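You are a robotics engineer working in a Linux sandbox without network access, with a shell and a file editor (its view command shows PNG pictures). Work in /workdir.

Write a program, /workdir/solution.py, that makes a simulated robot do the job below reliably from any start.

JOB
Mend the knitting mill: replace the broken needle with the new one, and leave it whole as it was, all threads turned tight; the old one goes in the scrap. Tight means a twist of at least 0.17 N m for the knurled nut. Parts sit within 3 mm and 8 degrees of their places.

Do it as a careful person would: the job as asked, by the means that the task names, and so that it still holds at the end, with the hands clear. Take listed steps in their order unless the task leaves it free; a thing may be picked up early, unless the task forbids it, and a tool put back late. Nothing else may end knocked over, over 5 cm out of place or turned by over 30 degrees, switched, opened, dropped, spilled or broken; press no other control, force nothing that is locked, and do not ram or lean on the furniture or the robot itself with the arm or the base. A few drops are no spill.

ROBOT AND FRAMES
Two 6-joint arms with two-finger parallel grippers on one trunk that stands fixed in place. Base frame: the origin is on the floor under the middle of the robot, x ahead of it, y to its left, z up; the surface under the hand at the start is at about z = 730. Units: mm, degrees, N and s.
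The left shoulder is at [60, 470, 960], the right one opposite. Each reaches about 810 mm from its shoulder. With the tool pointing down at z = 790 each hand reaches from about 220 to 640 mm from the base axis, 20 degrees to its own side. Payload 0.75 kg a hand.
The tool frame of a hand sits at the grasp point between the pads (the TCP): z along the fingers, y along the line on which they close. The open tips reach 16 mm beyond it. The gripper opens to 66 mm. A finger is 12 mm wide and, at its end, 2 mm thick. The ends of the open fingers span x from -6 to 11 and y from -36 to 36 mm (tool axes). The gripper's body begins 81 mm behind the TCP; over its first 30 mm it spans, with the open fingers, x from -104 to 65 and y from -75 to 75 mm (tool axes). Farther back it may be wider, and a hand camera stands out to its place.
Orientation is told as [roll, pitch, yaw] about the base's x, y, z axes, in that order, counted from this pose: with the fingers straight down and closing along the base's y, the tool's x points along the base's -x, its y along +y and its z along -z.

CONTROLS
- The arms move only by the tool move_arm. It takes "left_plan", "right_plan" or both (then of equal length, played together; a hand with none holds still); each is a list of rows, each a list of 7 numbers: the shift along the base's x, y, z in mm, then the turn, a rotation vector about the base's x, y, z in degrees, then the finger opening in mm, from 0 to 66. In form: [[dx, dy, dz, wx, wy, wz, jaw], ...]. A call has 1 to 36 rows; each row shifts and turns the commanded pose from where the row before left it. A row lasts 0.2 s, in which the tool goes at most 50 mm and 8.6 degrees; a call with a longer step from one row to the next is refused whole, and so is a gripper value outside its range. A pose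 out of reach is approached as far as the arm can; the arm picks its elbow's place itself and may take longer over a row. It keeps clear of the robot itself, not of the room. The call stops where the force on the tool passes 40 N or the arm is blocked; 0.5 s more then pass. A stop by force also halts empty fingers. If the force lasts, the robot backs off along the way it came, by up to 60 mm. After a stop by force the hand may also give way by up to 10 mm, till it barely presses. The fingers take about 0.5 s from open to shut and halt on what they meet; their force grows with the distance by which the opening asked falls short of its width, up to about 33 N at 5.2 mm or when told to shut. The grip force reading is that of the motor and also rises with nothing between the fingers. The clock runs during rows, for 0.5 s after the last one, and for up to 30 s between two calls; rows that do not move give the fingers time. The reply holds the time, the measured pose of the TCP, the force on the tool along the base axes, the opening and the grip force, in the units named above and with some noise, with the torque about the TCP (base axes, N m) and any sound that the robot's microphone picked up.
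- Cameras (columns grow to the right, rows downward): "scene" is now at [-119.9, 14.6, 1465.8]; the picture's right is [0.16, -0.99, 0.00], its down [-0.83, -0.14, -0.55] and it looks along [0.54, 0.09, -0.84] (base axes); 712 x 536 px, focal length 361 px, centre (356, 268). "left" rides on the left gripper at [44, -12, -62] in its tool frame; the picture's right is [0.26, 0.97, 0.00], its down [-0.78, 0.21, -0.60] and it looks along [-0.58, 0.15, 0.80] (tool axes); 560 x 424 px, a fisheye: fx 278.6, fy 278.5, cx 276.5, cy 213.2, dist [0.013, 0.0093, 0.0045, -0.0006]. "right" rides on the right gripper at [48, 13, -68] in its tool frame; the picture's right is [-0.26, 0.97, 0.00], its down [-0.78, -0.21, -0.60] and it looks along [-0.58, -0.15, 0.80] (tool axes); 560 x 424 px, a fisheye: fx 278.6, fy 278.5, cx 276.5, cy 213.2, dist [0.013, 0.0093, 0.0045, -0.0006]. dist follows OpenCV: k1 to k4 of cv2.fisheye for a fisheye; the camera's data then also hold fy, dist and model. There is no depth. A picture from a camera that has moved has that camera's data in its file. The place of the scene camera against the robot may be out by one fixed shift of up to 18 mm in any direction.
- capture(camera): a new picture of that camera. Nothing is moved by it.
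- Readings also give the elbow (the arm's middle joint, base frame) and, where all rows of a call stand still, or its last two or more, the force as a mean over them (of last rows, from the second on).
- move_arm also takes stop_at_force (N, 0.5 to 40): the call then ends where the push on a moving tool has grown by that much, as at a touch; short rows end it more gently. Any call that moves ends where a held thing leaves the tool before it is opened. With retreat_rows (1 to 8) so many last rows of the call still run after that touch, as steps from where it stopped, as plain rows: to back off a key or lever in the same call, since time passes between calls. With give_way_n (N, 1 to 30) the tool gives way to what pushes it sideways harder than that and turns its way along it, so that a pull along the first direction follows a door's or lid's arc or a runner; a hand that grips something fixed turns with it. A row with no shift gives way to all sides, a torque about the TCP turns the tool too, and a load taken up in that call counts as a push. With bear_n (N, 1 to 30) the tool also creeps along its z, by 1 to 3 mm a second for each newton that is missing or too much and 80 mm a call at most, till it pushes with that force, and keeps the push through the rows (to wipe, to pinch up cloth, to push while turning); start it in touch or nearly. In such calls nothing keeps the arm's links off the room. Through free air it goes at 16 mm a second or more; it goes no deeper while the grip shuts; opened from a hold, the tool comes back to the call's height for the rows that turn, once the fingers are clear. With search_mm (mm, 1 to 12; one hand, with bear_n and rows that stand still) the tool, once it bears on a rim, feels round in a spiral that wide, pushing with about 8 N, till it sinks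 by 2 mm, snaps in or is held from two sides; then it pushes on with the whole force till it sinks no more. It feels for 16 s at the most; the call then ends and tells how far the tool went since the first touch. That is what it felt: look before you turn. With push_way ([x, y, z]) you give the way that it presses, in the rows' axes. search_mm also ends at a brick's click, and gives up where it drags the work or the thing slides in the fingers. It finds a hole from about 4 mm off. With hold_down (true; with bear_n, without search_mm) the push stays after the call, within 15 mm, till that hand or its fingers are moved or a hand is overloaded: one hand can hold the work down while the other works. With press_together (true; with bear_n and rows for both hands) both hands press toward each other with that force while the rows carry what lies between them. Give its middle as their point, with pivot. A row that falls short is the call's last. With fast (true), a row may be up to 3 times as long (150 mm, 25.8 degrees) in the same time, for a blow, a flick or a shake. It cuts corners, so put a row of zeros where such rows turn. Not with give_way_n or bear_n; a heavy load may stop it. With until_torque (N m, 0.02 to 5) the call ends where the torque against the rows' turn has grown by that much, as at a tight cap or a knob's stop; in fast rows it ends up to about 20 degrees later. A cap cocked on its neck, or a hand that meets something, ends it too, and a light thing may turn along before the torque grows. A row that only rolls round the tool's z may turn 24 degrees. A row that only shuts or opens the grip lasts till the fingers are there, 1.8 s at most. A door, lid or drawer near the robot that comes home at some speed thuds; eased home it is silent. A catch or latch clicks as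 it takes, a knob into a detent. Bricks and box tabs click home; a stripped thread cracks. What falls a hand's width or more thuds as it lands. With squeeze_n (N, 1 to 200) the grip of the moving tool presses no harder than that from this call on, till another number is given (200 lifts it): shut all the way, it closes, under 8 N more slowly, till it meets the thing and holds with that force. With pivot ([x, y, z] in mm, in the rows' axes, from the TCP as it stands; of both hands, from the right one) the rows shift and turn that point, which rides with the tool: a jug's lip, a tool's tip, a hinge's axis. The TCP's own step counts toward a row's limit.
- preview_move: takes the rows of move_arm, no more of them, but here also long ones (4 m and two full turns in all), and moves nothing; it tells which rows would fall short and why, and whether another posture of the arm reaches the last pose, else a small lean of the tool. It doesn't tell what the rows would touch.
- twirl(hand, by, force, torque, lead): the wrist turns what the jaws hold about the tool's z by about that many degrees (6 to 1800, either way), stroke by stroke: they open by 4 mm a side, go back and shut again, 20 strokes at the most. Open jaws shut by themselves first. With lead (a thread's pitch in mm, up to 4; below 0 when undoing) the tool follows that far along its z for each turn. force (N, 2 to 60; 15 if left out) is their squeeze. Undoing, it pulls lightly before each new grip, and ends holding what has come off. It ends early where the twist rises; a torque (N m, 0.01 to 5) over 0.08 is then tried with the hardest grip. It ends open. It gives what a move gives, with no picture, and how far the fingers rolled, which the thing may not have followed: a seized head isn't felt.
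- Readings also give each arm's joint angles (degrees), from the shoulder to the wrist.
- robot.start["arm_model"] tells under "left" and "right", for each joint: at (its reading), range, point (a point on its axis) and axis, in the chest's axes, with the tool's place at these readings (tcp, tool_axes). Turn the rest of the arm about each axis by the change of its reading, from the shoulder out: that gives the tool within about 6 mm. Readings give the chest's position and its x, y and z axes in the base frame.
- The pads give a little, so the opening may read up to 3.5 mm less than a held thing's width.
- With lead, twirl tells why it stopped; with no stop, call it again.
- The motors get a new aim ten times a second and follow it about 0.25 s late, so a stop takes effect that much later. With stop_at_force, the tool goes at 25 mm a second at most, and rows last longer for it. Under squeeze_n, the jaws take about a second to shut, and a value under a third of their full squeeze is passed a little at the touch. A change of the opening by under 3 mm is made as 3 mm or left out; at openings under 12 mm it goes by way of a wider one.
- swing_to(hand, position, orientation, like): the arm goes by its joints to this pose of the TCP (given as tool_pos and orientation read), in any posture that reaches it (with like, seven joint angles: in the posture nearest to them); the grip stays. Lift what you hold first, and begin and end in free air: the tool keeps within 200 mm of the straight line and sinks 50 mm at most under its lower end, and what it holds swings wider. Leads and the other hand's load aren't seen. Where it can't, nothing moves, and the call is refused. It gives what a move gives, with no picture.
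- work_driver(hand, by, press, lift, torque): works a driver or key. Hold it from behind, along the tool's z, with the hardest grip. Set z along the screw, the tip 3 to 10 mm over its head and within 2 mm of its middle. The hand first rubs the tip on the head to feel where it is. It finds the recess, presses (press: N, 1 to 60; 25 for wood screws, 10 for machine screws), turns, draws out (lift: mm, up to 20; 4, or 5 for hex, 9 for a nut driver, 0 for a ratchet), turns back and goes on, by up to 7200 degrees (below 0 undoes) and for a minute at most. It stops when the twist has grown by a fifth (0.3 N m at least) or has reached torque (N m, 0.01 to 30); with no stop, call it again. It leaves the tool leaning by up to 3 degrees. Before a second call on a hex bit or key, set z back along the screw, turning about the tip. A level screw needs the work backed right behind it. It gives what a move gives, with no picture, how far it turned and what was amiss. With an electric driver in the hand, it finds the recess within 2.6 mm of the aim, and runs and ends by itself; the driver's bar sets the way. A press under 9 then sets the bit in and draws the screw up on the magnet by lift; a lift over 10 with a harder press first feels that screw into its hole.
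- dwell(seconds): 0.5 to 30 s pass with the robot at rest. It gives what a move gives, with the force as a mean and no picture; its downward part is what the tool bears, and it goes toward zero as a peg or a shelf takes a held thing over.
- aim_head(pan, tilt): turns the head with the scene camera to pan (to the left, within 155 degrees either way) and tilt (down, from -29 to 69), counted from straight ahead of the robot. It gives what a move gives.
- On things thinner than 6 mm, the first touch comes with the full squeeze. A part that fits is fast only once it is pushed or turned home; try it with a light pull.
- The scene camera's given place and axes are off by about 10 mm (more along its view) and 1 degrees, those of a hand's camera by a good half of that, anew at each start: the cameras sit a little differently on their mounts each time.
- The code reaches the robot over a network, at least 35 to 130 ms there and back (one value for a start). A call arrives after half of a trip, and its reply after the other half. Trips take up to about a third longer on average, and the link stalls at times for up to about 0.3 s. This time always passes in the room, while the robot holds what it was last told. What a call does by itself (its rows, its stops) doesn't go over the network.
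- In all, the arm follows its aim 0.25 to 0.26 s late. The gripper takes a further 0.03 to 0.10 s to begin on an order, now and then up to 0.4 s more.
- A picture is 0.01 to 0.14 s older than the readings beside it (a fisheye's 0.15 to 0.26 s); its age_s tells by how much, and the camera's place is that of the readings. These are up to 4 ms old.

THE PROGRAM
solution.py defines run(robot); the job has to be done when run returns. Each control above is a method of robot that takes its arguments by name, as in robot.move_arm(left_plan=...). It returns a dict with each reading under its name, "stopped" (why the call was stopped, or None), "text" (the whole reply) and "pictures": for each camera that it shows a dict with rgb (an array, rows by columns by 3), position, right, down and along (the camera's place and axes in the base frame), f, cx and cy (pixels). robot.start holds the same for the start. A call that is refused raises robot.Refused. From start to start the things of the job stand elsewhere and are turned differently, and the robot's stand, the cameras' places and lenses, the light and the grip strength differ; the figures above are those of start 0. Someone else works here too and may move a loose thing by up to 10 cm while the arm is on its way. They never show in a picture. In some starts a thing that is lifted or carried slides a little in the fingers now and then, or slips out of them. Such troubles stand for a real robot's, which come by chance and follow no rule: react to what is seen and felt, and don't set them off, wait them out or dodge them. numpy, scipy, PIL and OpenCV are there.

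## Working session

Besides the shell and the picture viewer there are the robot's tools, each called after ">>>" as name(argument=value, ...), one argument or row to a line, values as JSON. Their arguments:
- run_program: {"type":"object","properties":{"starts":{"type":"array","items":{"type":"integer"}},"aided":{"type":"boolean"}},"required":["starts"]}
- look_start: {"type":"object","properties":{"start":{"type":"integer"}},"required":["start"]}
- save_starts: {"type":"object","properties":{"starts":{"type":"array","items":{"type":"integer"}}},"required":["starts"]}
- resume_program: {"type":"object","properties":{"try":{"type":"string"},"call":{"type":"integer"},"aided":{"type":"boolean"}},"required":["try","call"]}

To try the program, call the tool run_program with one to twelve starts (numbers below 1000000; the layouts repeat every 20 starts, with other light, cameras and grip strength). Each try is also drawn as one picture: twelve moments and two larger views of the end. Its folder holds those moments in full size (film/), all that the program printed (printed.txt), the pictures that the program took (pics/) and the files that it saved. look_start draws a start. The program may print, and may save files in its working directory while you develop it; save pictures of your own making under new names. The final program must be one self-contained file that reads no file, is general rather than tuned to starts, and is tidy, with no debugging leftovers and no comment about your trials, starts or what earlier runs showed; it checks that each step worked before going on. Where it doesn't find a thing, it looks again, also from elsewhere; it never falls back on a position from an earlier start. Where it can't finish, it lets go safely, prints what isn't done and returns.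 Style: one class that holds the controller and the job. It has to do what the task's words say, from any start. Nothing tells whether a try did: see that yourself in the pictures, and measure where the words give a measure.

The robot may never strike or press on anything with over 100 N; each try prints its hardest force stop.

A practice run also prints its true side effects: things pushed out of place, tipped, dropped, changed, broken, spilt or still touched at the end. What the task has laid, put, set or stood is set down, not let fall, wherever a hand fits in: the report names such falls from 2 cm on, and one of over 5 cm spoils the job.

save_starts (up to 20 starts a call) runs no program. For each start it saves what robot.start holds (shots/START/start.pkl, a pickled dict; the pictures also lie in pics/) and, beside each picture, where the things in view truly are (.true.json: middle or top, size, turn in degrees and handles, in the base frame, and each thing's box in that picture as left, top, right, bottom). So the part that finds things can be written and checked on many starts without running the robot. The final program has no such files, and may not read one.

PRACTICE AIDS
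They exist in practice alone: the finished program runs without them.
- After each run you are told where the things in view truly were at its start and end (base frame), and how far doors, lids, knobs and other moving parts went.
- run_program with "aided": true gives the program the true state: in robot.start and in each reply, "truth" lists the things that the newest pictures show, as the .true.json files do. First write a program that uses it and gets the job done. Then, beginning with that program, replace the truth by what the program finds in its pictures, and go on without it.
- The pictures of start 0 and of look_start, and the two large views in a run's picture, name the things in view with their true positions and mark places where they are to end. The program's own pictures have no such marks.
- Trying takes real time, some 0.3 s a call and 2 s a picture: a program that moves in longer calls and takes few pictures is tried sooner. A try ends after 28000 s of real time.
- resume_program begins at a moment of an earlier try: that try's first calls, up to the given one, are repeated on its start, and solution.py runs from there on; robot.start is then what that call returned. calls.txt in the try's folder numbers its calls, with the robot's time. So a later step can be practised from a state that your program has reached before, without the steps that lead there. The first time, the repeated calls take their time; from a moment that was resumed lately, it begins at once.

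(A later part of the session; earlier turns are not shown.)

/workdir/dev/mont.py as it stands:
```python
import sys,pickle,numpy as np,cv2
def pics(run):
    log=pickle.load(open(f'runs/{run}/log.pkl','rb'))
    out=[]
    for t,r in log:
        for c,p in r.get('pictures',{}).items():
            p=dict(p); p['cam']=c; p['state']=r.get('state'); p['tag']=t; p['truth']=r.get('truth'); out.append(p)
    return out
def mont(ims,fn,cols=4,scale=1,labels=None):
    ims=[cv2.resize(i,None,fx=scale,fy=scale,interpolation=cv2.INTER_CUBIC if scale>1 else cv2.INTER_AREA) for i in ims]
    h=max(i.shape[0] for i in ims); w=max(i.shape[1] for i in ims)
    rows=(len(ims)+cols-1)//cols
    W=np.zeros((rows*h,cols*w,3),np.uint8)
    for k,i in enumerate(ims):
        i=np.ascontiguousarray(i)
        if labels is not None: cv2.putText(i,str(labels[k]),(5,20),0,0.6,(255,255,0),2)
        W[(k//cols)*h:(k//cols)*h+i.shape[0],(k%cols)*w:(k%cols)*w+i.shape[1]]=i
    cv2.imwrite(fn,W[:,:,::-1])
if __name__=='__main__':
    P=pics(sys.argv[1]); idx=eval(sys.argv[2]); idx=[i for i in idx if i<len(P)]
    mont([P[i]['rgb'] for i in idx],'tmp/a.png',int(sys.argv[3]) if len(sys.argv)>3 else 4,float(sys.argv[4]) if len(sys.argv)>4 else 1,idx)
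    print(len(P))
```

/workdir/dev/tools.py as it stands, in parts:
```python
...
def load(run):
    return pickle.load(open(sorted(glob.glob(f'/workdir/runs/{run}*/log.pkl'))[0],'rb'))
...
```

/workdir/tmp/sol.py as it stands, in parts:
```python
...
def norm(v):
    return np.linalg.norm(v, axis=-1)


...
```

```bash
cd /workdir && cat runs/030_start*/notes.txt | grep -o "heard: [a-z ,]*" | sort | uniq -c; python - <<'E'
import pickle,sys
sys.path.insert(0,'dev')
from tools import *
log=pickle.load(open('/workdir/runs/030_start1/log.pkl','rb'))
c=[c for c in log['calls'] if 'heard' in c[3].get('text','')][0]
print(c[3].keys()); print(c[3]['text'][:300])
E
sed -n '14,135p' runs/030_start17/notes.txt | grep -v "  draw" | cut -c1-200
```

```text
     12 heard: pop
      9 heard: snap
dict_keys(['stopped', 'text', 't', 'left_tool_pos', 'left_orientation', 'left_contact_force', 'left_mean force', 'left_moment', 'left_opening', 'left_finger_force', 'left_joint angles', 'left_elbow', 'right_tool_pos', 'right_orientation', 'right_contact_force', 'right_mean force', 'right_moment', 'right_opening', 'right_finger_force', 'right_joint angles', 'right_elbow', "left joints allow a turn about the tool's z of", 'chest position', 'chest axes', 'head pan, tilt', 'heard', 'truth'])
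t: 73.0
left_tool_pos: [436.8, 28.0, 854.4]
left_orientation: [2.8, -22.3, -20.9]
left_contact_force: [5.4, -7.5, -6.6]
left_mean force: [0.88, 0.41, -8.33]
left_moment: [0.22, 0.02, 0.1]
left_opening: 14.8
left_finger_force: 32.9
left_joint angles: [54.5, 40.9, 0.0, 70.3, -18.2, 52.9, 43.1]
left_el
 20   56 == mark survey old needle t 46.6
 22   66 pic 8 left mill True 0.74 0.72 [-0.5  0.   0.3  0.   0.1 -0.1]
 25   72   press left 0 [30.1 62.  94.8] [1.8, -5.8, 5.2]
 26   81   ! move_arm ['t: 60.2', 'stops so far: 1, the hardest at 40 N', 'stopped in row 4 (left hand): the force on the tool passed its limit at 40 N (the readings are from after the stop); the comm
 26   81   press left 11 [28.9 62.9 96.8] [-3.1, 9.2, 0.9]
 26   81 grip right guide [ 0.  0. 54.  0.  8.  0.] [29. 25. 97.  3. 65. 21.]
 28   88 pic 9 right mill True 0.78 0.77 [ 0.8 -2.5 -0.3  0.1  0.  -0.1]
 34   97   reach grip False 3 [-0.2  1.1 -1. ] [-0.4 -0.1 -1.9 -0.2  0.3 -0.1]
 46  176   ! move_arm ['t: 88.3', 'stops so far: 2, the hardest at 45 N', 'stopped in row 4 (left hand): the force on the tool passed its limit at 45 N (the readings are from after the stop); the comm
 46  176   press left 20 [33.1 70.3 94.8] [2.6, -5.4, 1.8]
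 53  223   ! move_arm ['t: 97.5', 'stops so far: 3, the hardest at 45 N', 'stopped in row 5 (left hand): the force on the tool passed its limit at 40 N (the readings are from after the stop); the comm
 53  223   press left 29 [39.4 96.1 62.2] [-1.3, 2.9, -4.8]
 55  232 TROUBLE Trouble("the guide won't come") ['turn_guide_aside']
 55  232 == mark trouble t 99.9
 63  272 pic 10 scene mill True 0.85 0.79 [12.2 -0.3  0.3  0.1 -0.1  2. ]
 63  272 pic 10 scene tray True 0.98 0.94 [ 0.2 -0.3 -0.3  0.   0.   0.2]
 63  272 pic 10 scene stand True 0.93 0.75 [-0.1 -0.1 -0.1  0.  -0.  -0.2]
 65  275 pic 11 right mill True 0.86 0.82 [ 0.7 -1.3  0.2 -0.  -0.1 -0.2]
 65  275 pic 11 right guide True 0.95 0.94 [ 0.2 -0.  -1.  -0.2 -0.1  0.1]
 65  275 == mark recovered t 122.0
 68  284 pic 12 left mill True 0.73 0.73 [-0.3  0.   0.2 -0.   0.  -0.1]
 70  287   press left 0 [28.9 61.4 94.5] [3.3, -7.1, 6.6]
 71  293   press left 11 [28.7 63.5 93.9] [11.8, -28.0, 26.1]
 71  293 grip right guide [ 0.  0. 54.  0.  8.  0.] [29. 27. 94.  3. 66. 20.]
 73  312 pic 13 right mill True 0.84 0.79 [ 0.6  0.4  1.3 -0.1 -0.   0.1]
 81  356   ! move_arm ['t: 153.1', 'heard: pop', 'stops so far: 3, the hardest at 45 N']
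 87  391 pic 14 right mill True 0.7 0.57 [-1.5 -1.  -0.7 -0.   0.1 -0.5]
 87  391 pic 14 right guide True 0.75 0.65 [ 0.2 -0.3 -0.7 -0.5 -0.  -0.7]
 89  394 pic 15 right mill True 0.69 0.57 [ 0.  -0.1 -0.2  0.   0.   0. ]
 89  394 pic 15 right guide True 0.82 0.65 [-0.2  0.  -0.   0.1  0.2 -0. ]
 91  397 sink guide (15, 2, 20) [ 0.5 -0.1 25.1  0.2 -0.2  0.3]
 92  400   sink 0.0 [-0.1  0.4 14.3  0.1  0.2 -0.1] [2.2, 2.2, 6.2]
 92  400 sink guide (1, 2, 20) [-0.1  0.4 14.3  0.1  0.2 -0.1]
 93  406   sink 0.0 [-0.2  0.5  4.1  0.7 -1.3 -0.7] [1.8, 1.4, 5.0]
 94  410   sink 0.0 [-0.2  0.1 -0.1  0.1 -0.2 -0. ] [4.8, 2.9, 10.9]
 98  421 pic 16 right mill True 0.77 0.63 [-0.2 -0.1 -0.2 -0.   0.  -0. ]
 98  421 pic 16 right guide True 0.96 0.85 [-0.2  0.4  0.9  0.3 -0.  -0.2]
 98  421     true yarn guide [432.0, -274.0, 826.0] 7.0 0 [795.0, 857.0]
 98  421 == mark turn_guide_aside guide t 183.5
100  425 pic 17 right mill True 0.86 0.78 [ 1.5  0.3 -0.4 -0.1 -0.1 -0. ]
104  440 pic 18 right mill True 0.68 0.57 [-5.6 -4.7 -0.4 -0.   0.  -5.8]
107  444   reach regrip False 3 [-4.3 -4.1 -4.8] [-1.2 -1.9  1.5 -1.3  0.4 -0. ]
109  462   roll at [ -2.   90.5 121.8] 21.6 -164:-0.09
112  469 pic 19 right mill True 0.76 0.61 [-0.   1.6 -0.1 -0.  -0.   0.1]
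115  474   reach regrip False 3 [-1.4 -3.7  7.7] [-0.  -0.  -2.5 -0.2  0.1 -0.1]
117  490   roll at [  0.   94.2 112.3] 21.6 -164:-0.08
120  510 pic 20 right mill True 0.69 0.53 [-13.5   1.8   0.   -0.    0.   16.8]
120  510 TROUBLE Trouble('the mill has moved') ['undo_nut', 'regrip']
120  510 == mark trouble t 226.1
124  521 pic 21 scene mill True 0.79 0.81 [-1.3  0.4  0.2 -0.  -0.1  0.4]
124  521 pic 21 scene tray True 0.98 0.94 [ 0.1 -0.2 -0.2  0.   0.   0.1]
124  521 pic 21 scene stand True 0.9 0.78 [-0.  -0.1 -0.1  0.  -0.  -0. ]
126  525 pic 22 right mill True 0.87 0.77 [-1.3  1.7  0.2 -0.   0.   1.6]
126  525 pic 22 right left nut True 1.0 0.68 [ 0.1 -0.   0.6  0.2  0.1  0. ]
126  525 == mark recovered t 243.3
128  528 pic 23 right mill True 0.84 0.86 [-0.4 -0.5 -0.3 -0.1  0.1 -0.1]
132  533 pic 24 right mill True 0.65 0.62 [ 0.  -0.3  0.1  0.  -0.1  0.1]
135  536   reach regrip False 3 [-0.9  0.2 -2.4] [-0.9 -0.7  1.9 -0.7  0.2 -0.1]
137  551   roll at [ -1.8  91.9 123.9] 21.6 -165:-0.10
140  559 pic 25 right mill True 0.66 0.58 [-0.4  1.5 -0.1  0.   0.   0.3]
143  562   reach regrip False 3 [ 0.9 -3.2  8.5] [ 0.2 -1.3 -0.   0.1 -0.1 -0.5]
145  577   roll at [ -2.4  91.3 123.4] 21.6 -164:-0.09
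148  584 pic 26 right mill True 0.66 0.57 [-0.5  1.2 -0.1 -0.  -0.   0.4]
151  588   reach regrip False 3 [ 0.7 -2.4  6.1] [ 2.7  0.2  1.1  0.1 -0.9  0.9]
153  603   roll at [  3.1  96.2 119.2] 21.2 -164:-0.15
156  609 pic 27 right mill True 0.68 0.56 [-1.9  2.   0.   0.  -0.  -1.6]
159  611   reach regrip False 3 [ 2.3 -1.  -1.8] [-3.6 -5.7 -0.1 -1.3  1.2  0.1]
161  629   roll at [ -6.1  89.3 119.4] 21.2 -164:-0.08
167  658   ! move_arm ['t: 320.4', 'stops so far: 4, the hardest at 45 N', 'stopped in row 17 (right hand): the arm was blocked (hand on something outside); the commanded pose is now the measured one'
168  661 pic 28 right mill False 0.16 0.06 [ 0. -0. -0.  0. -0.  0.]
168  661 TROUBLE Trouble("the mill isn't where it was") ['undo_nut', 'regrip', 'look']
168  661 == mark trouble t 320.4
173  714 pic 29 scene mill False 0.48 0.37 [ 0. -0. -0. -0. -0. -0.]
173  715 pic 29 scene spot mill True [ 248. -266.  730.   -0.    0.  -12.]
173  715 pic 29 scene tray True 0.93 0.94 [ 0.1 -0.1 -0.1  0.   0.   0. ]
173  715 pic 29 scene stand True 0.94 0.85 [-0.1 -0.1 -0.1  0.  -0.  -0.3]
175  743 pic 30 right mill True 0.93 0.8 [-0.5  1.3 -0.3  0.   0.   0.3]
175  743 pic 30 right left nut True 0.88 0.73 [-0.   0.  -0.3 -0.1 -0.  -0. ]
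175  743 == mark recovered t 339.1
177  756 pic 31 right mill True 0.91 0.76 [ 0.3 -0.4 -0.  -0.1  0.  -0.1]
181  784 pic 32 right mill True 0.76 0.56 [ 0.3 -0.3  0.  -0.   0.  -0.1]
184  800   reach regrip False 3 [-2.5 -3.7 -7.3] [-4.7  1.  -1.3  0.5  1.2 -0.9]
186  816   roll at [ -4.8  95.6 119.3] 21.2 -165:-0.09
191  846 pic 33 right left nut True 0.95 0.6 [-0.1  0.2 -0.1  0.1  0.2 -0. ]
192  851 sink left nut (-2, 0) [-0.6  1.7  7.1  0.6 -0.   0.3]
193  855   sink 0.0 [-1.2  1.  -0.3  0.1  0.6 -0.7] [-4.2, -6.2, 6.1]
194  857   sink 0.0 [-0.9  1.3 -0.4  0.2 -0.1 -0. ] [2.5, 6.2, 15.5]
198  870 pic 34 right left nut True 0.96 0.66 [-0.4  0.2 -0.1 -0.  -0.  -0.1]
198  870     true knitting mill [256.0, -264.0, 779.0] -99.0 0 [730.0, 829.0]
198  870     true knurled nut [302.0, -78.0, 741.0] 11.0 0 [730.0, 751.0]
198  870 == mark undo_nut left nut t 375.4
198  870 TROUBLE Trouble('no hand can turn the right nut') ['undo_nut', 'over_nut']
198  870 == mark trouble t 375.4
200  895 pic 35 scene mill True 0.77 0.74 [-0.5  2.4  0.3  0.   0.   1.7]
```

```bash
cd /workdir && python - <<'E'
import pickle,sys
sys.path.insert(0,'dev')
from tools import *
log=pickle.load(open('/workdir/runs/030_start17/log.pkl','rb'))
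for c in log['calls']:
    if c[0] in (24,25,26,27,45,46,47,52,53,54,55,56,57,58): print(c[0],c[1],list(c[2])[:1],c[3].get('left_tool_pos'),c[3].get('right_tool_pos'),c[3].get('right_contact_force'),c[3].get('stopped'))
print([c for c in log['calls'] if c[0]==46][0][3]['text'][-420:])
print([c for c in log['calls'] if c[0]==81][0][3]['heard'],[c for c in log['calls'] if c[0]==82][0][3].get('heard','none'))
for m in log['moves']:
    if m['hand']=='right' and (m['n']<30 or 55<m['n']<118): print(m['n'],m['k'],(m['cmd']-m['q']).round(1),m['sag'].mean(0).round(1))
E
```

```text
24 move_arm ['left_plan'] [333.8, -198.3, 846.0] [296.2, -400.1, 1008.6] [12.1, 4.0, 1.1] None
25 move_arm ['left_plan'] [334.2, -198.7, 836.1] [296.1, -400.1, 1008.6] [11.4, 4.9, 2.0] None
26 move_arm ['left_plan'] [332.9, -197.9, 838.2] [296.3, -400.4, 1008.4] [-1.4, -1.2, -2.7] stopped in row 4 (left hand): the force on the tool passed its limit at 40 N (the readings are from after the stop); the commanded pose is now the measured one
27 move_arm ['right_plan'] [333.0, -197.8, 838.2] [424.9, -250.9, 888.8] [-11.7, -6.8, 0.5] None
45 move_arm ['right_plan'] [333.2, -199.1, 840.9] [418.2, -256.1, 845.7] [-1.0, -0.9, 4.1] None
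46 move_arm ['left_plan'] [337.1, -191.5, 836.2] [419.2, -256.3, 844.9] [-1.6, -0.1, -2.7] stopped in row 4 (left hand): the force on the tool passed its limit at 45 N (the readings are from after the stop); the commanded pose is now the measured one
47 move_arm ['right_plan'] [337.0, -191.6, 836.4] [418.5, -257.4, 845.5] [-3.0, -0.6, -17.7] None
52 move_arm ['right_plan'] [338.0, -191.5, 840.5] [424.1, -255.0, 847.8] [11.3, 5.8, 2.5] None
53 move_arm ['left_plan'] [341.3, -166.2, 804.3] [423.9, -255.1, 847.4] [-1.9, -2.9, -1.8] stopped in row 5 (left hand): the force on the tool passed its limit at 40 N (the readings are from after the stop); the commanded pose is now the measured one
54 move_arm ['right_plan'] [343.6, -166.2, 807.0] [425.0, -254.2, 849.1] [-3.0, -1.7, -17.3] None
55 move_arm ['right_plan'] [344.5, -165.8, 806.9] [426.1, -254.0, 848.1] [0.8, 0.1, -0.2] None
56 move_arm ['left_plan'] [346.4, -164.6, 806.6] [426.9, -254.7, 848.1] [1.5, -0.2, -0.4] None
57 move_arm ['left_plan'] [341.3, -147.6, 880.2] [427.0, -254.5, 848.0] [1.6, -0.8, -1.1] None
58 swing_to ['hand'] [341.6, -146.5, 879.1] [427.0, -254.5, 848.0] [-0.4, -0.1, -1.4] None
: [216.1, -377.2, 1205.9]
left joints allow a turn about the tool's z of: [220.0, -130.0]
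chest position: [0.1, -0.0, 959.9]
chest axes: [[1.0, 0.0, 0.0], [0.0, 1.0, 0.0001], [0.0, -0.0001, 1.0]]
head pan, tilt: [0.0, 54.0]
stops so far: 2, the hardest at 45 N
stopped in row 4 (left hand): the force on the tool passed its limit at 45 N (the readings are from after the stop); the commanded pose is now the measured one
pop none
6 {} [-0.3 -1.2  0.1  0.1 -0.5 -0.6] [0. 0. 0. 0. 0. 0.]
15 {} [ 0.1 -0.1 -0.8  0.   0.1  0.2] [-0.   0.1  0.   0.  -0.1 -0.1]
17 {} [ 0.1 -1.8  0.  -0.1 -0.2 -0.3] [-0.   0.1 -0.   0.   0.  -0.1]
19 {} [-0.1 -1.2  0.1 -0.  -0.   0.4] [-0.   0.1 -0.  -0.   0.  -0.1]
27 {} [ 0.2 -0.9  0.2 -0.1 -0.6  0.8] [-0.   0.1 -0.  -0.   0.   0. ]
29 {} [-0.  -0.9  0.9 -0.3 -0.6  0.9] [ 0.  -0.2  0.4 -0.  -0.2  0.3]
61 {'push': 0} [-0.3 -2.5  1.1 -0.3  0.7 -0.3] [ 0.  -0.6  1.1 -0.1 -0.6  0.5]
62 {} [-0.3 -1.9  2.  -0.9  0.6 -0.5] [ 0.  -0.6  1.1 -0.1 -0.6  0.5]
64 {} [ 0.8 -0.9  2.1 -2.  -1.   0.8] [-0.  -0.6  1.5 -0.4 -0.1  0.2]
66 {} [-0.6 -1.9  2.2 -0.8  0.3 -0.7] [ 0.3 -0.6  2.1 -1.  -0.2  0.7]
72 {} [ 0.  -0.1  1.2 -0.3  0.1 -0.2] [ 0.1 -0.6  2.1 -0.6 -0.2  0. ]
74 {} [-0.5 -0.2  2.1 -0.2 -0.3 -0.7] [-0.2 -0.2  2.1 -0.6  0.2  0. ]
75 {} [-0.1 -0.1  1.9 -0.2 -0.2 -1. ] [-0.2 -0.1  2.1 -0.6  0.2 -0.4]
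76 {} [-0.3 -0.2  1.3 -0.3 -0.1 -0.9] [-0.2 -0.1  2.1 -0.6  0.2 -0.6]
77 {} [-0.  -0.2  1.3 -0.5  0.5 -0.6] [-0.2 -0.1  2.  -0.6  0.2 -0.6]
79 {'push': -0.0} [-0.1 -3.1  1.2 -0.5  0.8 -1.4] [-0.2 -0.1  2.  -0.5  0.2 -0.6]
80 {'push': -2.0} [-0.4 -3.7  0.9 -0.3  0.8 -1. ] [-0.2 -0.1  2.  -0.5  0.2 -0.6]
81 {'push': -4.0} [-0.1 -3.1  1.  -0.4  0.1 -0.8] [-0.2 -0.1  2.  -0.5  0.2 -0.6]
82 {'push': -0.0} [-0.4 -2.6  1.2 -0.1  0.6 -0.7] [-0.2 -0.1  2.  -0.5  0.2 -0.6]
83 {} [-0.4 -2.7  1.2 -0.2  0.5 -0.4] [-0.2 -0.1  2.  -0.5  0.2 -0.6]
86 {} [ 0.9 -3.6  3.9 -2.6 -2.6  1.5] [-0.2 -0.1  1.9 -0.5  0.2 -0.6]
88 {} [ 0.9 -3.3  3.9 -2.8 -2.7  1.8] [ 0.2 -0.5  2.6 -1.2 -0.4  0. ]
90 {} [ 0.8 -3.3  4.  -2.9 -2.9  2.5] [ 0.2 -0.5  2.9 -1.6 -1.   0.7]
91 {} [ 0.8 -3.3  4.1 -2.9 -3.1  2.4] [ 0.2 -0.5  3.  -1.6 -1.3  1.3]
92 {'push': 0.0} [ 0.7 -0.8  3.8 -2.6 -2.6  1.9] [ 0.2 -0.5  3.1 -1.7 -1.4  1.5]
93 {'push': 0.0} [ 0.6 -0.6  3.8 -2.3 -2.5  1.9] [ 0.2 -0.5  3.1 -1.7 -1.4  1.5]
94 {'push': np.float64(0.0)} [ 0.9 -0.4  4.  -3.  -2.9  2.6] [ 0.2 -0.5  3.1 -1.7 -1.4  1.5]
95 {'push': 0} [ 0.8 -0.3  3.8 -2.7 -2.7  2.3] [ 0.2 -0.5  3.1 -1.7 -1.4  1.5]
97 {} [ 1.1 -3.7  3.  -2.6 -1.9  1.8] [ 0.2 -0.5  3.1 -1.7 -1.4  1.5]
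99 {} [ 0.7 -2.2  1.8 -0.8  0.   0.9] [ 0.3 -0.6  3.7 -2.3 -2.   2. ]
101 {} [ 0.5  0.5  1.2 -0.5  0.1  0.1] [ 0.3 -0.1  3.  -1.9 -1.4  1.3]
105 {} [-0.5 -3.6  3.7  1.4 -4.5 -1.9] [ 0.6  0.1  2.4 -1.8 -0.8  0.9]
106 {} [-0.6 -3.5  4.3  1.9 -4.7 -2.2] [ 0.3 -0.4  3.  -1.2 -1.4  0.2]
107 {} [-0.6 -3.5  4.4  1.9 -4.7 -2.2] [ 0.2 -0.4  3.6 -0.6 -2.  -0.4]
113 {} [-0.4 -1.5  3.8  1.9 -4.8 -2.5] [ 0.2 -0.5  3.8 -0.3 -2.7 -0.7]
114 {} [-0.7 -3.5  4.3  1.8 -4.7 -2.3] [-0.4 -1.1  4.3 -0.3 -2.9 -0.8]
115 {} [-0.7 -1.3  3.5  1.9 -4.5 -2.5] [-0.4 -1.1  4.2 -0.2 -3.  -0.8]
```

```bash
cd /workdir && for s in 4 5 13 19; do echo "== $s"; grep -B5 -A9 "TROUBLE" runs/030_start$s/notes.txt | grep -v "scene tray\|scene stand\|== mark trouble" | cut -c1-175 | head -62; done
```

```text
== 4
212  678 pic 42 right stand True 0.98 0.92 [ 1.1  0.9 -0.3  0.2  0.   0.3]
217  684   draw -0.0 [ 0.1  1.   5.2  0.1 -0.  -0. ] [0.1, -0.3, -7.7] 4.2
218  686   draw -0.0 [ 0.1  1.  15.8  0.2 -0.   0.4] [-2.0, -0.3, -7.5] 4.2
219  687   draw -0.0 [ 0.1  0.1 26.6  0.1 -0.1  0.3] [-1.2, 0.3, -8.5] 4.2
220  688   draw -0.0 [ 0.2 -0.1 31.3  0.2 -0.1 -0.1] [-0.6, -1.1, -8.1] 4.2
221  690 TROUBLE Trouble('the right hand has no clear way') ['fit_needle', 'seat', 'enter', 'travel']
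223  696 pic 43 scene mill True 0.71 0.73 [ 2.5  1.9 -1.  -0.1 -0.1  1.9]
223  696 == mark recovered t 441.1
225  703 pic 44 right mill True 0.75 0.62 [ 2.3  2.6  1.7  0.2 -0.3  0.9]
225  704 pic 44 right new needle True 0.82 0.41 [-3.8 -0.   0.3  0.   1.3  1. ]
227  707 pic 45 right mill True 0.73 0.56 [-0.3 -0.2 -0.  -0.   0.   0.1]
227  707 pic 45 right new needle True 0.77 0.31 [ 0.1  0.  -0.   0.  -0.3  0.1]
== 5
272  814 pic 49 right mill True 0.79 0.71 [ 0.   0.6  0.3  0.1 -0.  -0. ]
272  814 pic 49 right ring True 0.94 0.84 [-0.5  0.6  0.4 -0.3 -0.1  0.1]
272  814 == mark fit_ring ring t 504.5
272  814 grip left left nut [ 0.  0. 24.  0. -0.  0.] [-52.  31. 110.   0.  39.  -8.]
275  822 pic 50 left left nut False 0.0 0.0 [ 0.  0. -0.  0.  0. -0.]
275  822 TROUBLE Trouble("the left nut isn't where it was") ['do_up_nut', 'fetch', 'pick_up', 'grip', 'grip', 'close_in', 'look']
277  826 pic 51 scene mill True 0.85 0.8 [-0.3 -0.4 -1.   0.1 -0.2  0.1]
279  830 pic 52 left spot left nut False 
281  833 pic 53 left spot left nut False 
283  837 pic 54 left spot left nut False 
285  841 pic 55 left spot left nut False 
287  846 pic 56 left spot left nut False 
289  851 pic 57 left spot left nut False 
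291  856 pic 58 left spot left nut False 
294  863 pic 59 right spot left nut True [225. 213. 742.  81.  61. -81.]
297  870 pic 60 left spot left nut True [221. 204. 730.  -0.  -0. -15.]
297  870 == mark recovered t 564.6
297  874 TROUBLE Trouble('no hand can carry the left nut') ['do_up_nut', 'fetch', 'relay']
299  880 pic 61 scene mill True 0.83 0.8 [ 0.2 -0.  -0.5  0.  -0.   0. ]
301  884 pic 62 left spot left nut True [222. 204. 730.  -0.  -0.   0.]
303  888 pic 63 left spot left nut True [221. 203. 730.   0.  -0.   1.]
303  888 == mark recovered t 579.9
303  889 grip left left nut [  0.   0.  24.   0.  -0. 180.] [-59.  22. 129.  -0.  29. 120.]
306  896 pic 64 left left nut True 0.73 0.66 [-0.   0.9 -0.8  0.   0.1  1. ]
== 13
206  678 grip left old needle [  0.   0.  58.  37.  -0. 176.] [-66.  15. 120.  29.  27. -56.]
208  685 pic 39 left mill True 0.69 0.6 [ 0.5  0.5 -0.5  0.   0.   0.1]
212  692   draw -0.0 [-0.3  0.5  7.5 -0.1  0.2  0.4] [-2.0, 1.9, -10.0] 4.1
213  694   draw -0.0 [-0.2  0.  19.2 -0.1  0.2  0.6] [0.7, 2.7, -10.3] 4.1
214  696   draw -0.0 [-0.7  0.4 30.5 -0.1  0.3  0.3] [-0.7, 1.8, -10.3] 4.1
215  697 TROUBLE Trouble('the left hand has no clear way') ['scrap_needle', 'travel']
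216  699   draw -0.0 [ 0.  -0.8 64.3 -0.1  0.1 -0. ] [1.6, -0.7, -9.5] 4.1
217  700   draw -0.0 [-0.8  0.5 76.8 -0.1  0.1 -0.1] [0.3, 0.3, -9.5] 4.1
218  701   draw -0.0 [-1.5  0.3 90.2 -0.1  0.3 -0.2] [-0.6, 0.8, -9.8] 4.1
220  708 pic 40 scene mill True 0.78 0.66 [ 0.6 -0.1 -0.1 -0.1 -0.1 -0.1]
220  708 == mark recovered t 422.1
222  716 pic 41 left tray True 1.0 0.85 [-0.8  2.2  2.5 -0.2  0.1  0.2]
--
225  721   sink 0.0 [-0.6  0.6 -0.1  0.3 -0.1 -0.1] [7.7, 1.3, 5.7]
226  723   sink 0.0 [-1.9  2.1 -0.6  0.2 -0.1 -0.5] [-15.4, 2.8, 9.9]
230  728 == mark scrap_needle old needle t 438.5
233  736 pic 43 right stand True 0.99 0.98 [ 2.8  1.7 -0.4 -0.  -0.1  0.1]
233  736 grip right new needle [ -0.   1.  60. -13. -13. -89.] [  26.   62.   38.    8.   93. -149.]
233  736 TROUBLE Trouble("the right hand can't reach") ['fit_needle', 'fetch', 'pick_up', 'grip', 'grip', 'close_in', 'travel']
235  740 pic 44 scene mill True 0.8 0.67 [ 0.  -0.  -0.1 -0.  -0.   0. ]
237  744 pic 45 right stand True 0.99 0.97 [ 0.3 -0.  -0.2 -0.  -0.   0. ]
237  744 pic 45 right new needle True 0.98 1.08 [-0.2 -0.1  0.1  0.2  0.5  0.1]
237  744 == mark recovered t 458.0
239  746 pic 46 right stand True 0.99 0.97 [ 0.   0.  -0.1 -0.  -0.  -0. ]
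239  746 grip right new needle [ -0.   1.  60. -13. -13. -89.] [  26.   62.   38.    8.   93. -149.]
239  746 TROUBLE Trouble("the right hand can't reach") ['fit_needle', 'fetch', 'pick_up', 'grip', 'grip', 'close_in', 'travel']
241  750 pic 47 scene mill True 0.78 0.69 [ 0.  -0.  -0.1 -0.  -0.   0. ]
243  754 pic 48 right stand True 0.97 0.95 [-0.2 -0.3  0.  -0.  -0.  -0. ]
243  754 pic 48 right new needle True 0.97 1.08 [-0.1 -0.   0.1  0.2  0.5  0.2]
243  754 == mark recovered t 469.0
245  756 pic 49 right stand True 0.99 0.95 [-0.1  0.1 -0.  -0.   0.   0. ]
245  756 grip right new needle [ -0.   1.  60. -13. -13. -89.] [  26.   62.   38.    8.   93. -149.]
245  756 TROUBLE Trouble("the right hand can't reach") ['fit_needle', 'fetch', 'pick_up', 'grip', 'grip', 'close_in', 'travel']
247  760 pic 50 scene mill True 0.79 0.66 [-0. -0.  0. -0. -0.  0.]
249  764 pic 51 right stand True 0.98 0.94 [ 0.2 -0.1 -0.2 -0.  -0.   0. ]
249  764 pic 51 right new needle True 0.97 1.04 [-0.  -0.2 -0.1  0.   0.2  0.3]
249  764 == mark recovered t 480.0
251  766 pic 52 right stand True 0.99 0.96 [-0.   0.2  0.  -0.  -0.   0. ]
251  766 grip right new needle [ -0.   1.  60. -13. -13. -89.] [  26.   62.   39.    8.   93. -149.]
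== 19
249  732 hand_over new needle right [ 435.  -54. 1000.  -19.  -13.   92.]
249  732 == mark hand_over t 478.4
251  737 pic 45 left new needle True 0.74 0.37 [ 0.1 -0.4 -0.8 -0.1  0.8  0.3]
251  737 grip right new needle [-11.   0.  30.  -0. -90.  -0.] [  29.   24.   98.  100.   65. -144.]
253  746 pic 46 right new needle False 0.31 0.28 [ 0.  0. -0. -0. -0. -0.]
253  746 TROUBLE Trouble("the new needle isn't where it was") ['fit_needle', 'fetch', 'hand_over', 'hand_over', 'grip', 'grip', 'close_in', 'look']
256  761 pic 47 scene mill True 0.81 0.71 [-0.6  0.1 -0.1  0.   0.1 -0.4]
256  761 == mark recovered t 505.7
256  763 hand_over new needle right [ 410.  -66. 1000.   33.   36.   90.]
256  763 == mark hand_over t 505.7
258  774 pic 48 left new needle True 0.56 0.24 [ 0.  -0.1 -0.8 -0.1 -0.6  0.3]
258  774 grip right new needle [-11.   0.  30.  -0. -90.  -0.] [ 27.  28.  99. 104.  73. -85.]
```

```bash
cd /workdir && for s in 1 2 3 4 5 7 8 12 13 19; do echo "== $s"; grep -B7 "mark do_up_nut" runs/030_start$s/notes.txt | grep " roll " | awk '{n=NF; s=""; for(i=(n>22?n-12:10);i<=n;i++) s=s" "$i; print n-9, s}' | cut -c1-170; done
```

```text
== 1
19  26:-0.01 38:0.01 50:0.08 62:-0.01 74:0.06 86:0.04 98:-0.01 110:0.01 122:0.02 134:0.00 146:0.02 158:0.03 165:0.01
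9  -149:-0.02 -138:0.09 -126:0.32 -124:0.21 -122:0.18 -120:0.35 -119:0.35 -116:0.32 -114:0.37
21  19:0.03 31:0.00 44:0.02 55:0.05 68:0.02 80:0.04 92:0.08 104:0.08 116:-0.02 128:0.06 140:0.02 152:-0.02 164:0.03
8  -156:0.10 -145:0.30 -143:0.31 -140:0.28 -139:0.34 -137:0.35 -135:0.32 -133:0.28
== 2
17  23:0.09 35:0.05 47:0.10 59:0.09 71:0.09 83:0.12 95:0.07 107:0.04 119:0.08 131:0.08 143:0.11 155:0.02 165:0.10
13  -154:0.11 -142:0.04 -130:0.13 -118:0.08 -106:0.11 -94:0.09 -82:0.15 -71:0.30 -69:0.25 -67:0.30 -65:0.33 -63:0.33 -61:0.38
23  38:0.13 50:0.01 62:0.15 74:0.04 86:0.13 98:0.03 110:0.00 122:-0.01 133:0.14 146:0.00 157:0.19 159:0.06 164:0.25
6  -152:0.26 -150:0.33 -148:0.35 -147:0.37 -145:0.33 -143:0.44
== 3
20  26:0.03 37:0.09 50:0.02 62:0.02 74:0.11 85:0.08 98:0.02 110:-0.03 122:0.01 134:0.00 146:0.08 158:0.03 165:0.01
22  -46:0.02 -34:0.03 -22:0.08 -10:0.09 2:0.08 14:0.25 15:0.26 18:0.27 20:0.18 21:0.25 23:0.34 25:0.36 27:0.31
17  26:0.08 37:0.07 49:0.07 62:0.06 73:0.06 85:0.09 97:0.07 109:0.02 121:0.13 133:0.04 145:0.07 157:-0.02 165:0.05
23  -29:0.08 -16:0.05 -5:0.09 7:0.06 19:0.12 31:0.10 43:0.10 55:0.22 56:0.32 58:0.28 60:0.34 62:0.36 65:0.33
== 4
27  27:0.11 39:0.10 51:0.08 63:0.12 75:0.16 87:0.10 99:0.16 111:0.17 123:0.05 135:0.14 147:0.07 159:0.05 165:0.03
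22  -45:0.00 -33:0.05 -21:0.02 -9:0.01 3:0.08 15:0.23 16:0.22 18:0.19 21:0.24 22:0.35 24:0.27 26:0.41 28:0.42
21  21:0.10 33:-0.01 45:-0.07 57:-0.02 69:0.10 82:0.04 94:0.01 105:0.05 117:0.08 130:0.01 142:0.02 153:0.10 165:0.04
9  -153:0.02 -142:0.10 -130:0.20 -128:0.21 -126:0.26 -124:0.26 -122:0.33 -120:0.35 -118:0.36
== 5
9  69:-0.01 82:0.05 94:0.01 106:0.04 118:-0.02 130:0.01 142:0.00 154:0.05 164:0.02
26  4:0.10 17:0.06 29:0.09 40:0.11 53:0.13 64:0.09 76:0.20 78:0.26 80:0.28 82:0.36 84:0.23 85:0.39 88:0.25
21  -55:0.06 -43:-0.02 -32:0.13 -20:0.02 -7:0.03 4:0.02 16:0.13 28:0.32 30:0.35 32:0.37 34:0.26 36:0.34 38:0.42
== 7
26  47:-0.01 59:0.12 71:0.09 84:0.06 96:0.09 108:0.05 120:0.07 132:0.10 143:0.14 155:0.26 157:0.30 159:0.37 161:0.29
3  21.4 -160:0.48 -158:0.54
21  23:-0.02 35:-0.01 47:0.03 59:0.10 71:0.02 83:0.07 95:0.12 107:0.12 119:0.12 131:0.11 143:0.08 155:0.10 165:0.00
21  -59:0.14 -47:0.04 -35:0.04 -23:0.07 -11:0.08 1:0.05 13:0.22 15:0.27 17:0.27 19:0.28 20:0.32 22:0.37 24:0.42
== 8
21  23:0.04 35:-0.02 47:0.00 59:0.09 71:0.08 83:0.02 95:0.01 107:0.04 119:0.02 131:0.04 143:0.02 155:0.03 165:0.03
9  -153:0.09 -142:0.13 -130:0.21 -128:0.23 -126:0.27 -124:0.30 -122:0.28 -121:0.31 -118:0.33
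22  21:0.05 33:0.05 45:0.04 57:0.02 69:0.03 81:0.05 93:0.00 105:0.08 117:0.01 129:0.02 141:0.09 153:0.07 165:0.05
6  -156:0.12 -144:0.22 -142:0.12 -131:0.29 -128:0.38 -127:0.45
== 12
22  21:0.01 33:0.03 46:-0.03 58:0.04 70:-0.02 82:0.01 94:-0.03 106:0.02 118:0.05 130:-0.01 142:0.11 154:0.17 165:0.16
3  -158:0.33 -156:0.39 -154:0.41
8  -150:0.04 -138:0.00 -126:0.17 -115:0.32 -113:0.31 -111:0.36 -109:0.37 -107:0.43
== 13
22  26:0.08 38:0.12 50:0.12 62:0.07 74:0.11 86:0.11 98:0.05 110:0.01 122:0.03 134:0.08 146:0.11 158:0.08 165:0.13
5  -158:0.21 -156:0.32 -154:0.37 -152:0.28 -151:0.43
24  28:0.05 39:0.00 52:0.00 64:0.03 76:0.03 87:0.08 100:0.07 112:0.11 124:0.09 136:0.09 148:-0.02 159:0.19 161:0.20
3  -159:0.33 -156:0.41 -154:0.41
== 19
23  28:0.08 40:0.13 52:0.11 64:0.03 76:0.09 88:0.01 100:-0.02 112:0.11 124:0.08 136:-0.03 148:0.00 160:0.13 164:0.23
5  21.6 -154:0.29 -153:0.33 -151:0.40 -149:0.42
21  26:0.04 38:0.03 50:0.04 62:0.02 74:0.00 86:0.02 98:0.05 110:0.05 122:0.07 134:0.06 146:0.01 158:0.08 165:0.01
8  -153:0.11 -141:0.25 -139:0.29 -137:0.31 -136:0.32 -133:0.34 -132:0.36 -130:0.34
```

```bash
cd /workdir && sed -n '/mark scrap_needle/,/mark fit_needle/p' runs/030_start19/notes.txt | grep -v "  draw\|scene tray\|scene stand" | cut -c1-150; grep -n "true knurled\|mark undo" runs/030_start5/notes.txt | head; cat dev/v.py; python dev/v.py 030_start19 "[45,46,48,49,50,51]" 3 1 -
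```

```text
225  677 == mark scrap_needle old needle t 421.8
228  685 pic 41 right stand True 0.99 1.05 [ 1.6  3.9 -0.8  0.1 -0.  -0.2]
228  688 grip right new needle [ 0.  1. 60.  6. -6. 90.] [35. 42. 77. -6. 54. 40.]
230  693 pic 42 right stand True 1.0 0.96 [ 0.3  0.2 -0.5 -0.  -0.   0.1]
239  705 hand_over new needle left [ 386.  -66. 1000.   -8.  -57.   56.]
239  705 == mark hand_over t 451.9
241  712 pic 43 right new needle True 0.78 0.54 [-0.5  1.3  0.3  0.8  0.7  0.3]
241  712 grip left new needle [11.  0.  6.  0. 90.  0.] [-47.  36.  60. -48.  61. -66.]
243  718 pic 44 left new needle True 0.91 0.79 [ 0.2  2.9  0.7 -0.2 -0.   0.4]
249  732 hand_over new needle right [ 435.  -54. 1000.  -19.  -13.   92.]
249  732 == mark hand_over t 478.4
251  737 pic 45 left new needle True 0.74 0.37 [ 0.1 -0.4 -0.8 -0.1  0.8  0.3]
251  737 grip right new needle [-11.   0.  30.  -0. -90.  -0.] [  29.   24.   98.  100.   65. -144.]
253  746 pic 46 right new needle False 0.31 0.28 [ 0.  0. -0. -0. -0. -0.]
253  746 TROUBLE Trouble("the new needle isn't where it was") ['fit_needle', 'fetch', 'hand_over', 'hand_over', 'grip', 'grip', 'close_in', 'look']
253  746 == mark trouble t 490.5
256  761 pic 47 scene mill True 0.81 0.71 [-0.6  0.1 -0.1  0.   0.1 -0.4]
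256  761 == mark recovered t 505.7
256  763 hand_over new needle right [ 410.  -66. 1000.   33.   36.   90.]
256  763 == mark hand_over t 505.7
258  774 pic 48 left new needle True 0.56 0.24 [ 0.  -0.1 -0.8 -0.1 -0.6  0.3]
258  774 grip right new needle [-11.   0.  30.  -0. -90.  -0.] [ 27.  28.  99. 104.  73. -85.]
260  782 pic 49 right new needle True 0.57 0.36 [-0.2  1.7 -0.3 -0.3 -0.1  0.1]
267  800 hand_over new needle left [ 432.   -1. 1000.  -37.   34.   67.]
267  800 == mark hand_over t 539.8
269  806 pic 50 right new needle True 0.67 0.36 [-0.3 -0.1  0.5  0.1  0.   0.1]
269  806 grip left new needle [  0.  -3.  60.  -0.  -0. -90.] [-35.  28.  67. -45.  67.  -6.]
271  812 pic 51 left new needle True 0.85 0.95 [-0.6  0.9 -1.6 -0.   0.4  0.1]
279  833 pic 52 left mill True 0.83 0.79 [ 2.8  2.1 -0.4  0.2 -0.2  0.3]
279  833 pic 52 left new needle True 0.87 0.61 [-0.2 -0.4  0.  -0.4  0.4 -0.3]
281  836 pic 53 left mill True 0.85 0.81 [-0.1  0.  -0.1  0.  -0.   0. ]
281  836 pic 53 left new needle True 0.9 0.64 [ 0.   0.  -0.   0.   0.  -0.2]
282  837 sink new needle (22, 2, 28) [-0.6 -0.1 31.4 -0.   0.1  0. ]
283  840   sink 0.0 [ 0.7 -0.1 23.5 -0.  -0.2  0.1] [2.0, -2.9, 4.4]
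284  842   sink 0.0 [ 1.   0.5 18.7  0.1 -0.   0.2] [3.5, -3.5, 5.3]
284  842 sink new needle (1, 4, 28) [ 1.   0.5 18.7  0.1 -0.   0.2]
285  845   sink 0.0 [ 1.   0.5 11.7  0.1 -0.1  0.2] [2.6, -2.3, 4.8]
286  848   sink 0.0 [ 0.8  0.2  6.  -0.3  0.1 -0.2] [4.2, -3.2, 5.1]
287  851   sink 0.0 [0.7 0.3 1.7 0.2 0.3 0.3] [2.2, -1.5, 5.4]
291  860 pic 54 left mill True 0.84 0.78 [ 0.1 -0.1 -0.2 -0.  -0.1  0.1]
291  860 pic 54 left new needle True 0.89 0.63 [-0.   0.4  0.2 -0.4  0.4 -0.4]
291  860 == mark fit_needle new needle t 580.1
61:110  427     true knurled nut [293.0, 166.0, 741.0] 30.0 0 [730.0, 751.0]
62:110  427 == mark undo_nut left nut t 219.3
87:170  606     true knurled nut [293.0, 166.0, 741.0] 30.0 0 [730.0, 751.0]
88:170  606 == mark undo_nut right nut t 339.4
211:395 1196     true knurled nut [313.0, 62.0, 830.0] -72.0 0 [820.0, 841.0]
242:496 1544     true knurled nut [313.0, 60.0, 830.0] -73.0 0 [820.0, 841.0]
from tools import *
# v.py run idx cols scale [names|-] [crop]
log=load(sys.argv[1]); idx=[i for i in eval(sys.argv[2]) if i<len(log['shots'])]; ims=[]
for i in idx:
    m,shot=revive(log,i); names=sys.argv[5].split(',') if len(sys.argv)>5 else [n for n in dict.fromkeys(f[0] for f in log['shots'][i]['fits'])]
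    names=[n for n in names if n!='-']
    im=overlay(m,shot,names,float(sys.argv[4]),raw=True)
    if len(sys.argv)>6:
        x0,x1,y0,y1=[int(v*float(sys.argv[4])) for v in eval(sys.argv[6])]; im=im[y0:y1,x0:x1]
    ims.append(im)
mont(ims,'tmp/a.png',int(sys.argv[3]),1,idx)
```

View /workdir/tmp/a.png

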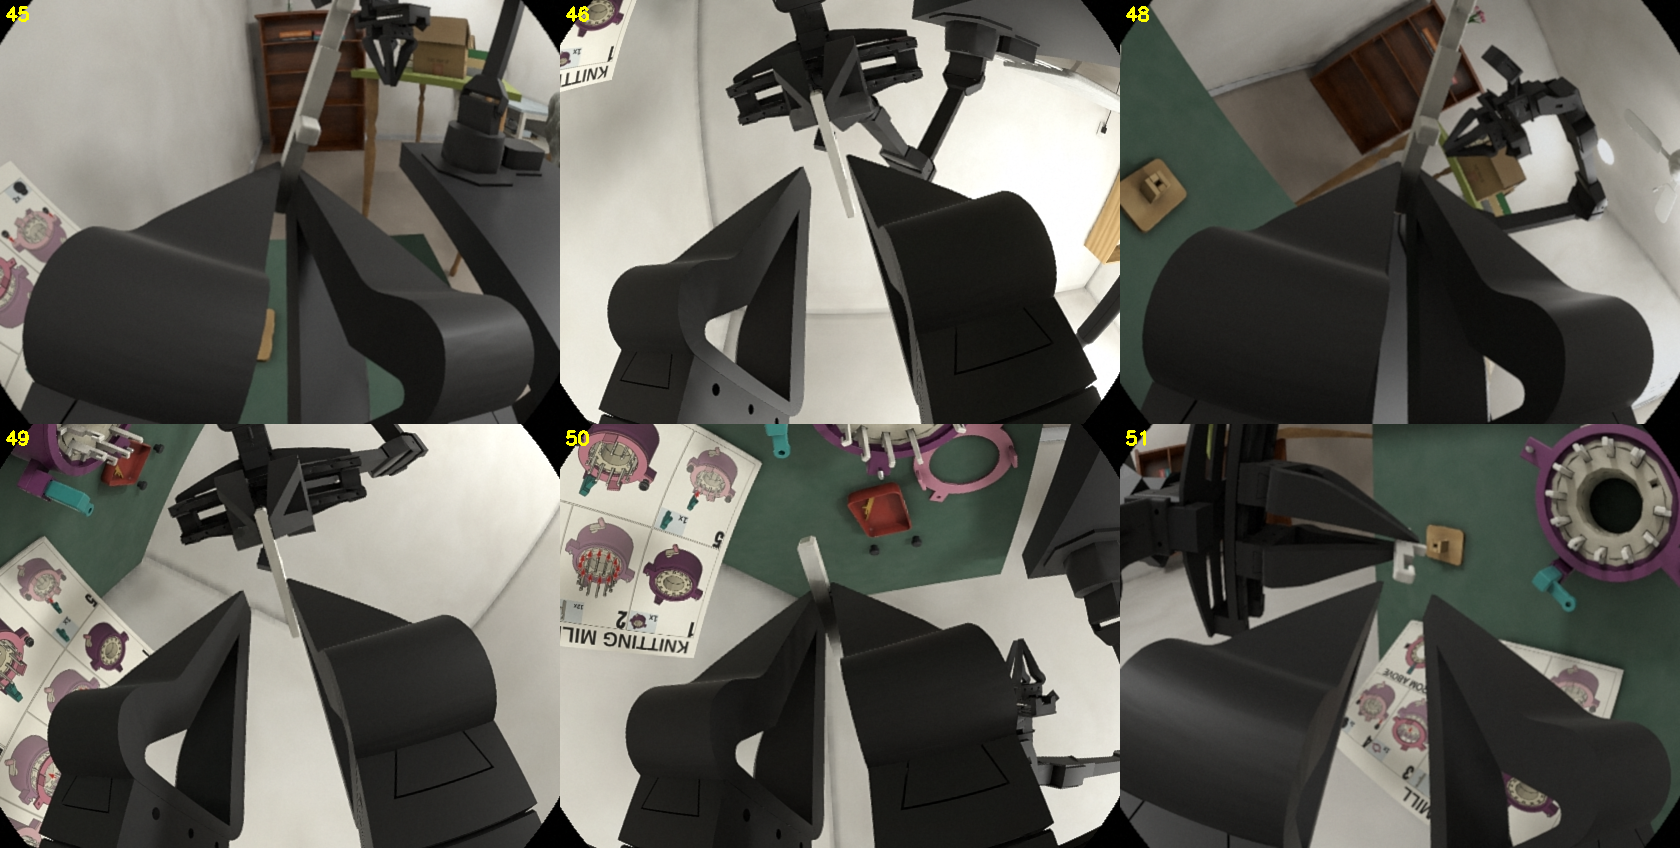

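```bash
cd /workdir && python dev/v.py 030_start5 "[50,51,52,53,54,55]" 3 0.9 - && python - <<'E'
import pickle,sys
sys.path.insert(0,'dev')
from tools import *
for s in (1,2,3,4,5,7,8,10,12,13,17,19):
    log=pickle.load(open(f'/workdir/runs/030_start{s}/log.pkl','rb'))
    last={}
    for i,sh in enumerate(log['shots']):
        for t in sh['truth'] or []:
            c=t.get('centre',t.get('top'))
            if c is None or c[2]>790 or t['name'] in('knitting mill','needle'): continue
            key=(t['name'],)
            old=last.setdefault(key,[])
            if all(norm(np.array(c[:2])-o)>8 for o in old): old.append(np.array(c[:2])); 
    print(s,{k[0]:[tuple(int(x) for x in o) for o in v] for k,v in last.items()})
E
```

```text
1 {'knurled nut': [(413, 441)], 'needle ring': [(313, 279)]}
2 {'knurled nut': [(290, 96)], 'needle ring': [(326, -343)]}
3 {'knurled nut': [(543, 491)], 'needle ring': [(419, 174)]}
4 {'knurled nut': [(282, 21)], 'needle ring': [(422, -340)]}
5 {'knurled nut': [(293, 165), (211, 208), (409, -410)], 'needle ring': [(342, -251)]}
7 {'knurled nut': [(381, 323), (367, -274)], 'mill scrap': [(410, 177)], 'needle holder': [(479, -302)], 'needle ring': [(545, -437)], 'scrap': [(410, 177)], 'broken needle': [(411, 174)]}
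8 {'knurled nut': [(294, 201), (334, -181)], 'needle ring': [(533, 439)], 'broken needle': [(454, 276)]}
10 {'knurled nut': [(338, 182), (303, -154)], 'mill scrap': [(476, 287)]}
12 {'knurled nut': [(529, 393), (323, -162)], 'needle ring': [(467, 175)], 'broken needle': [(412, 340)]}
13 {'knurled nut': [(476, 440)], 'needle ring': [(317, 420)]}
17 {'knurled nut': [(303, -79)]}
19 {'knurled nut': [(431, 504), (530, 503)], 'needle ring': [(312, 284)], 'broken needle': [(495, 344)], 'mill scrap': [(471, 359)]}
```

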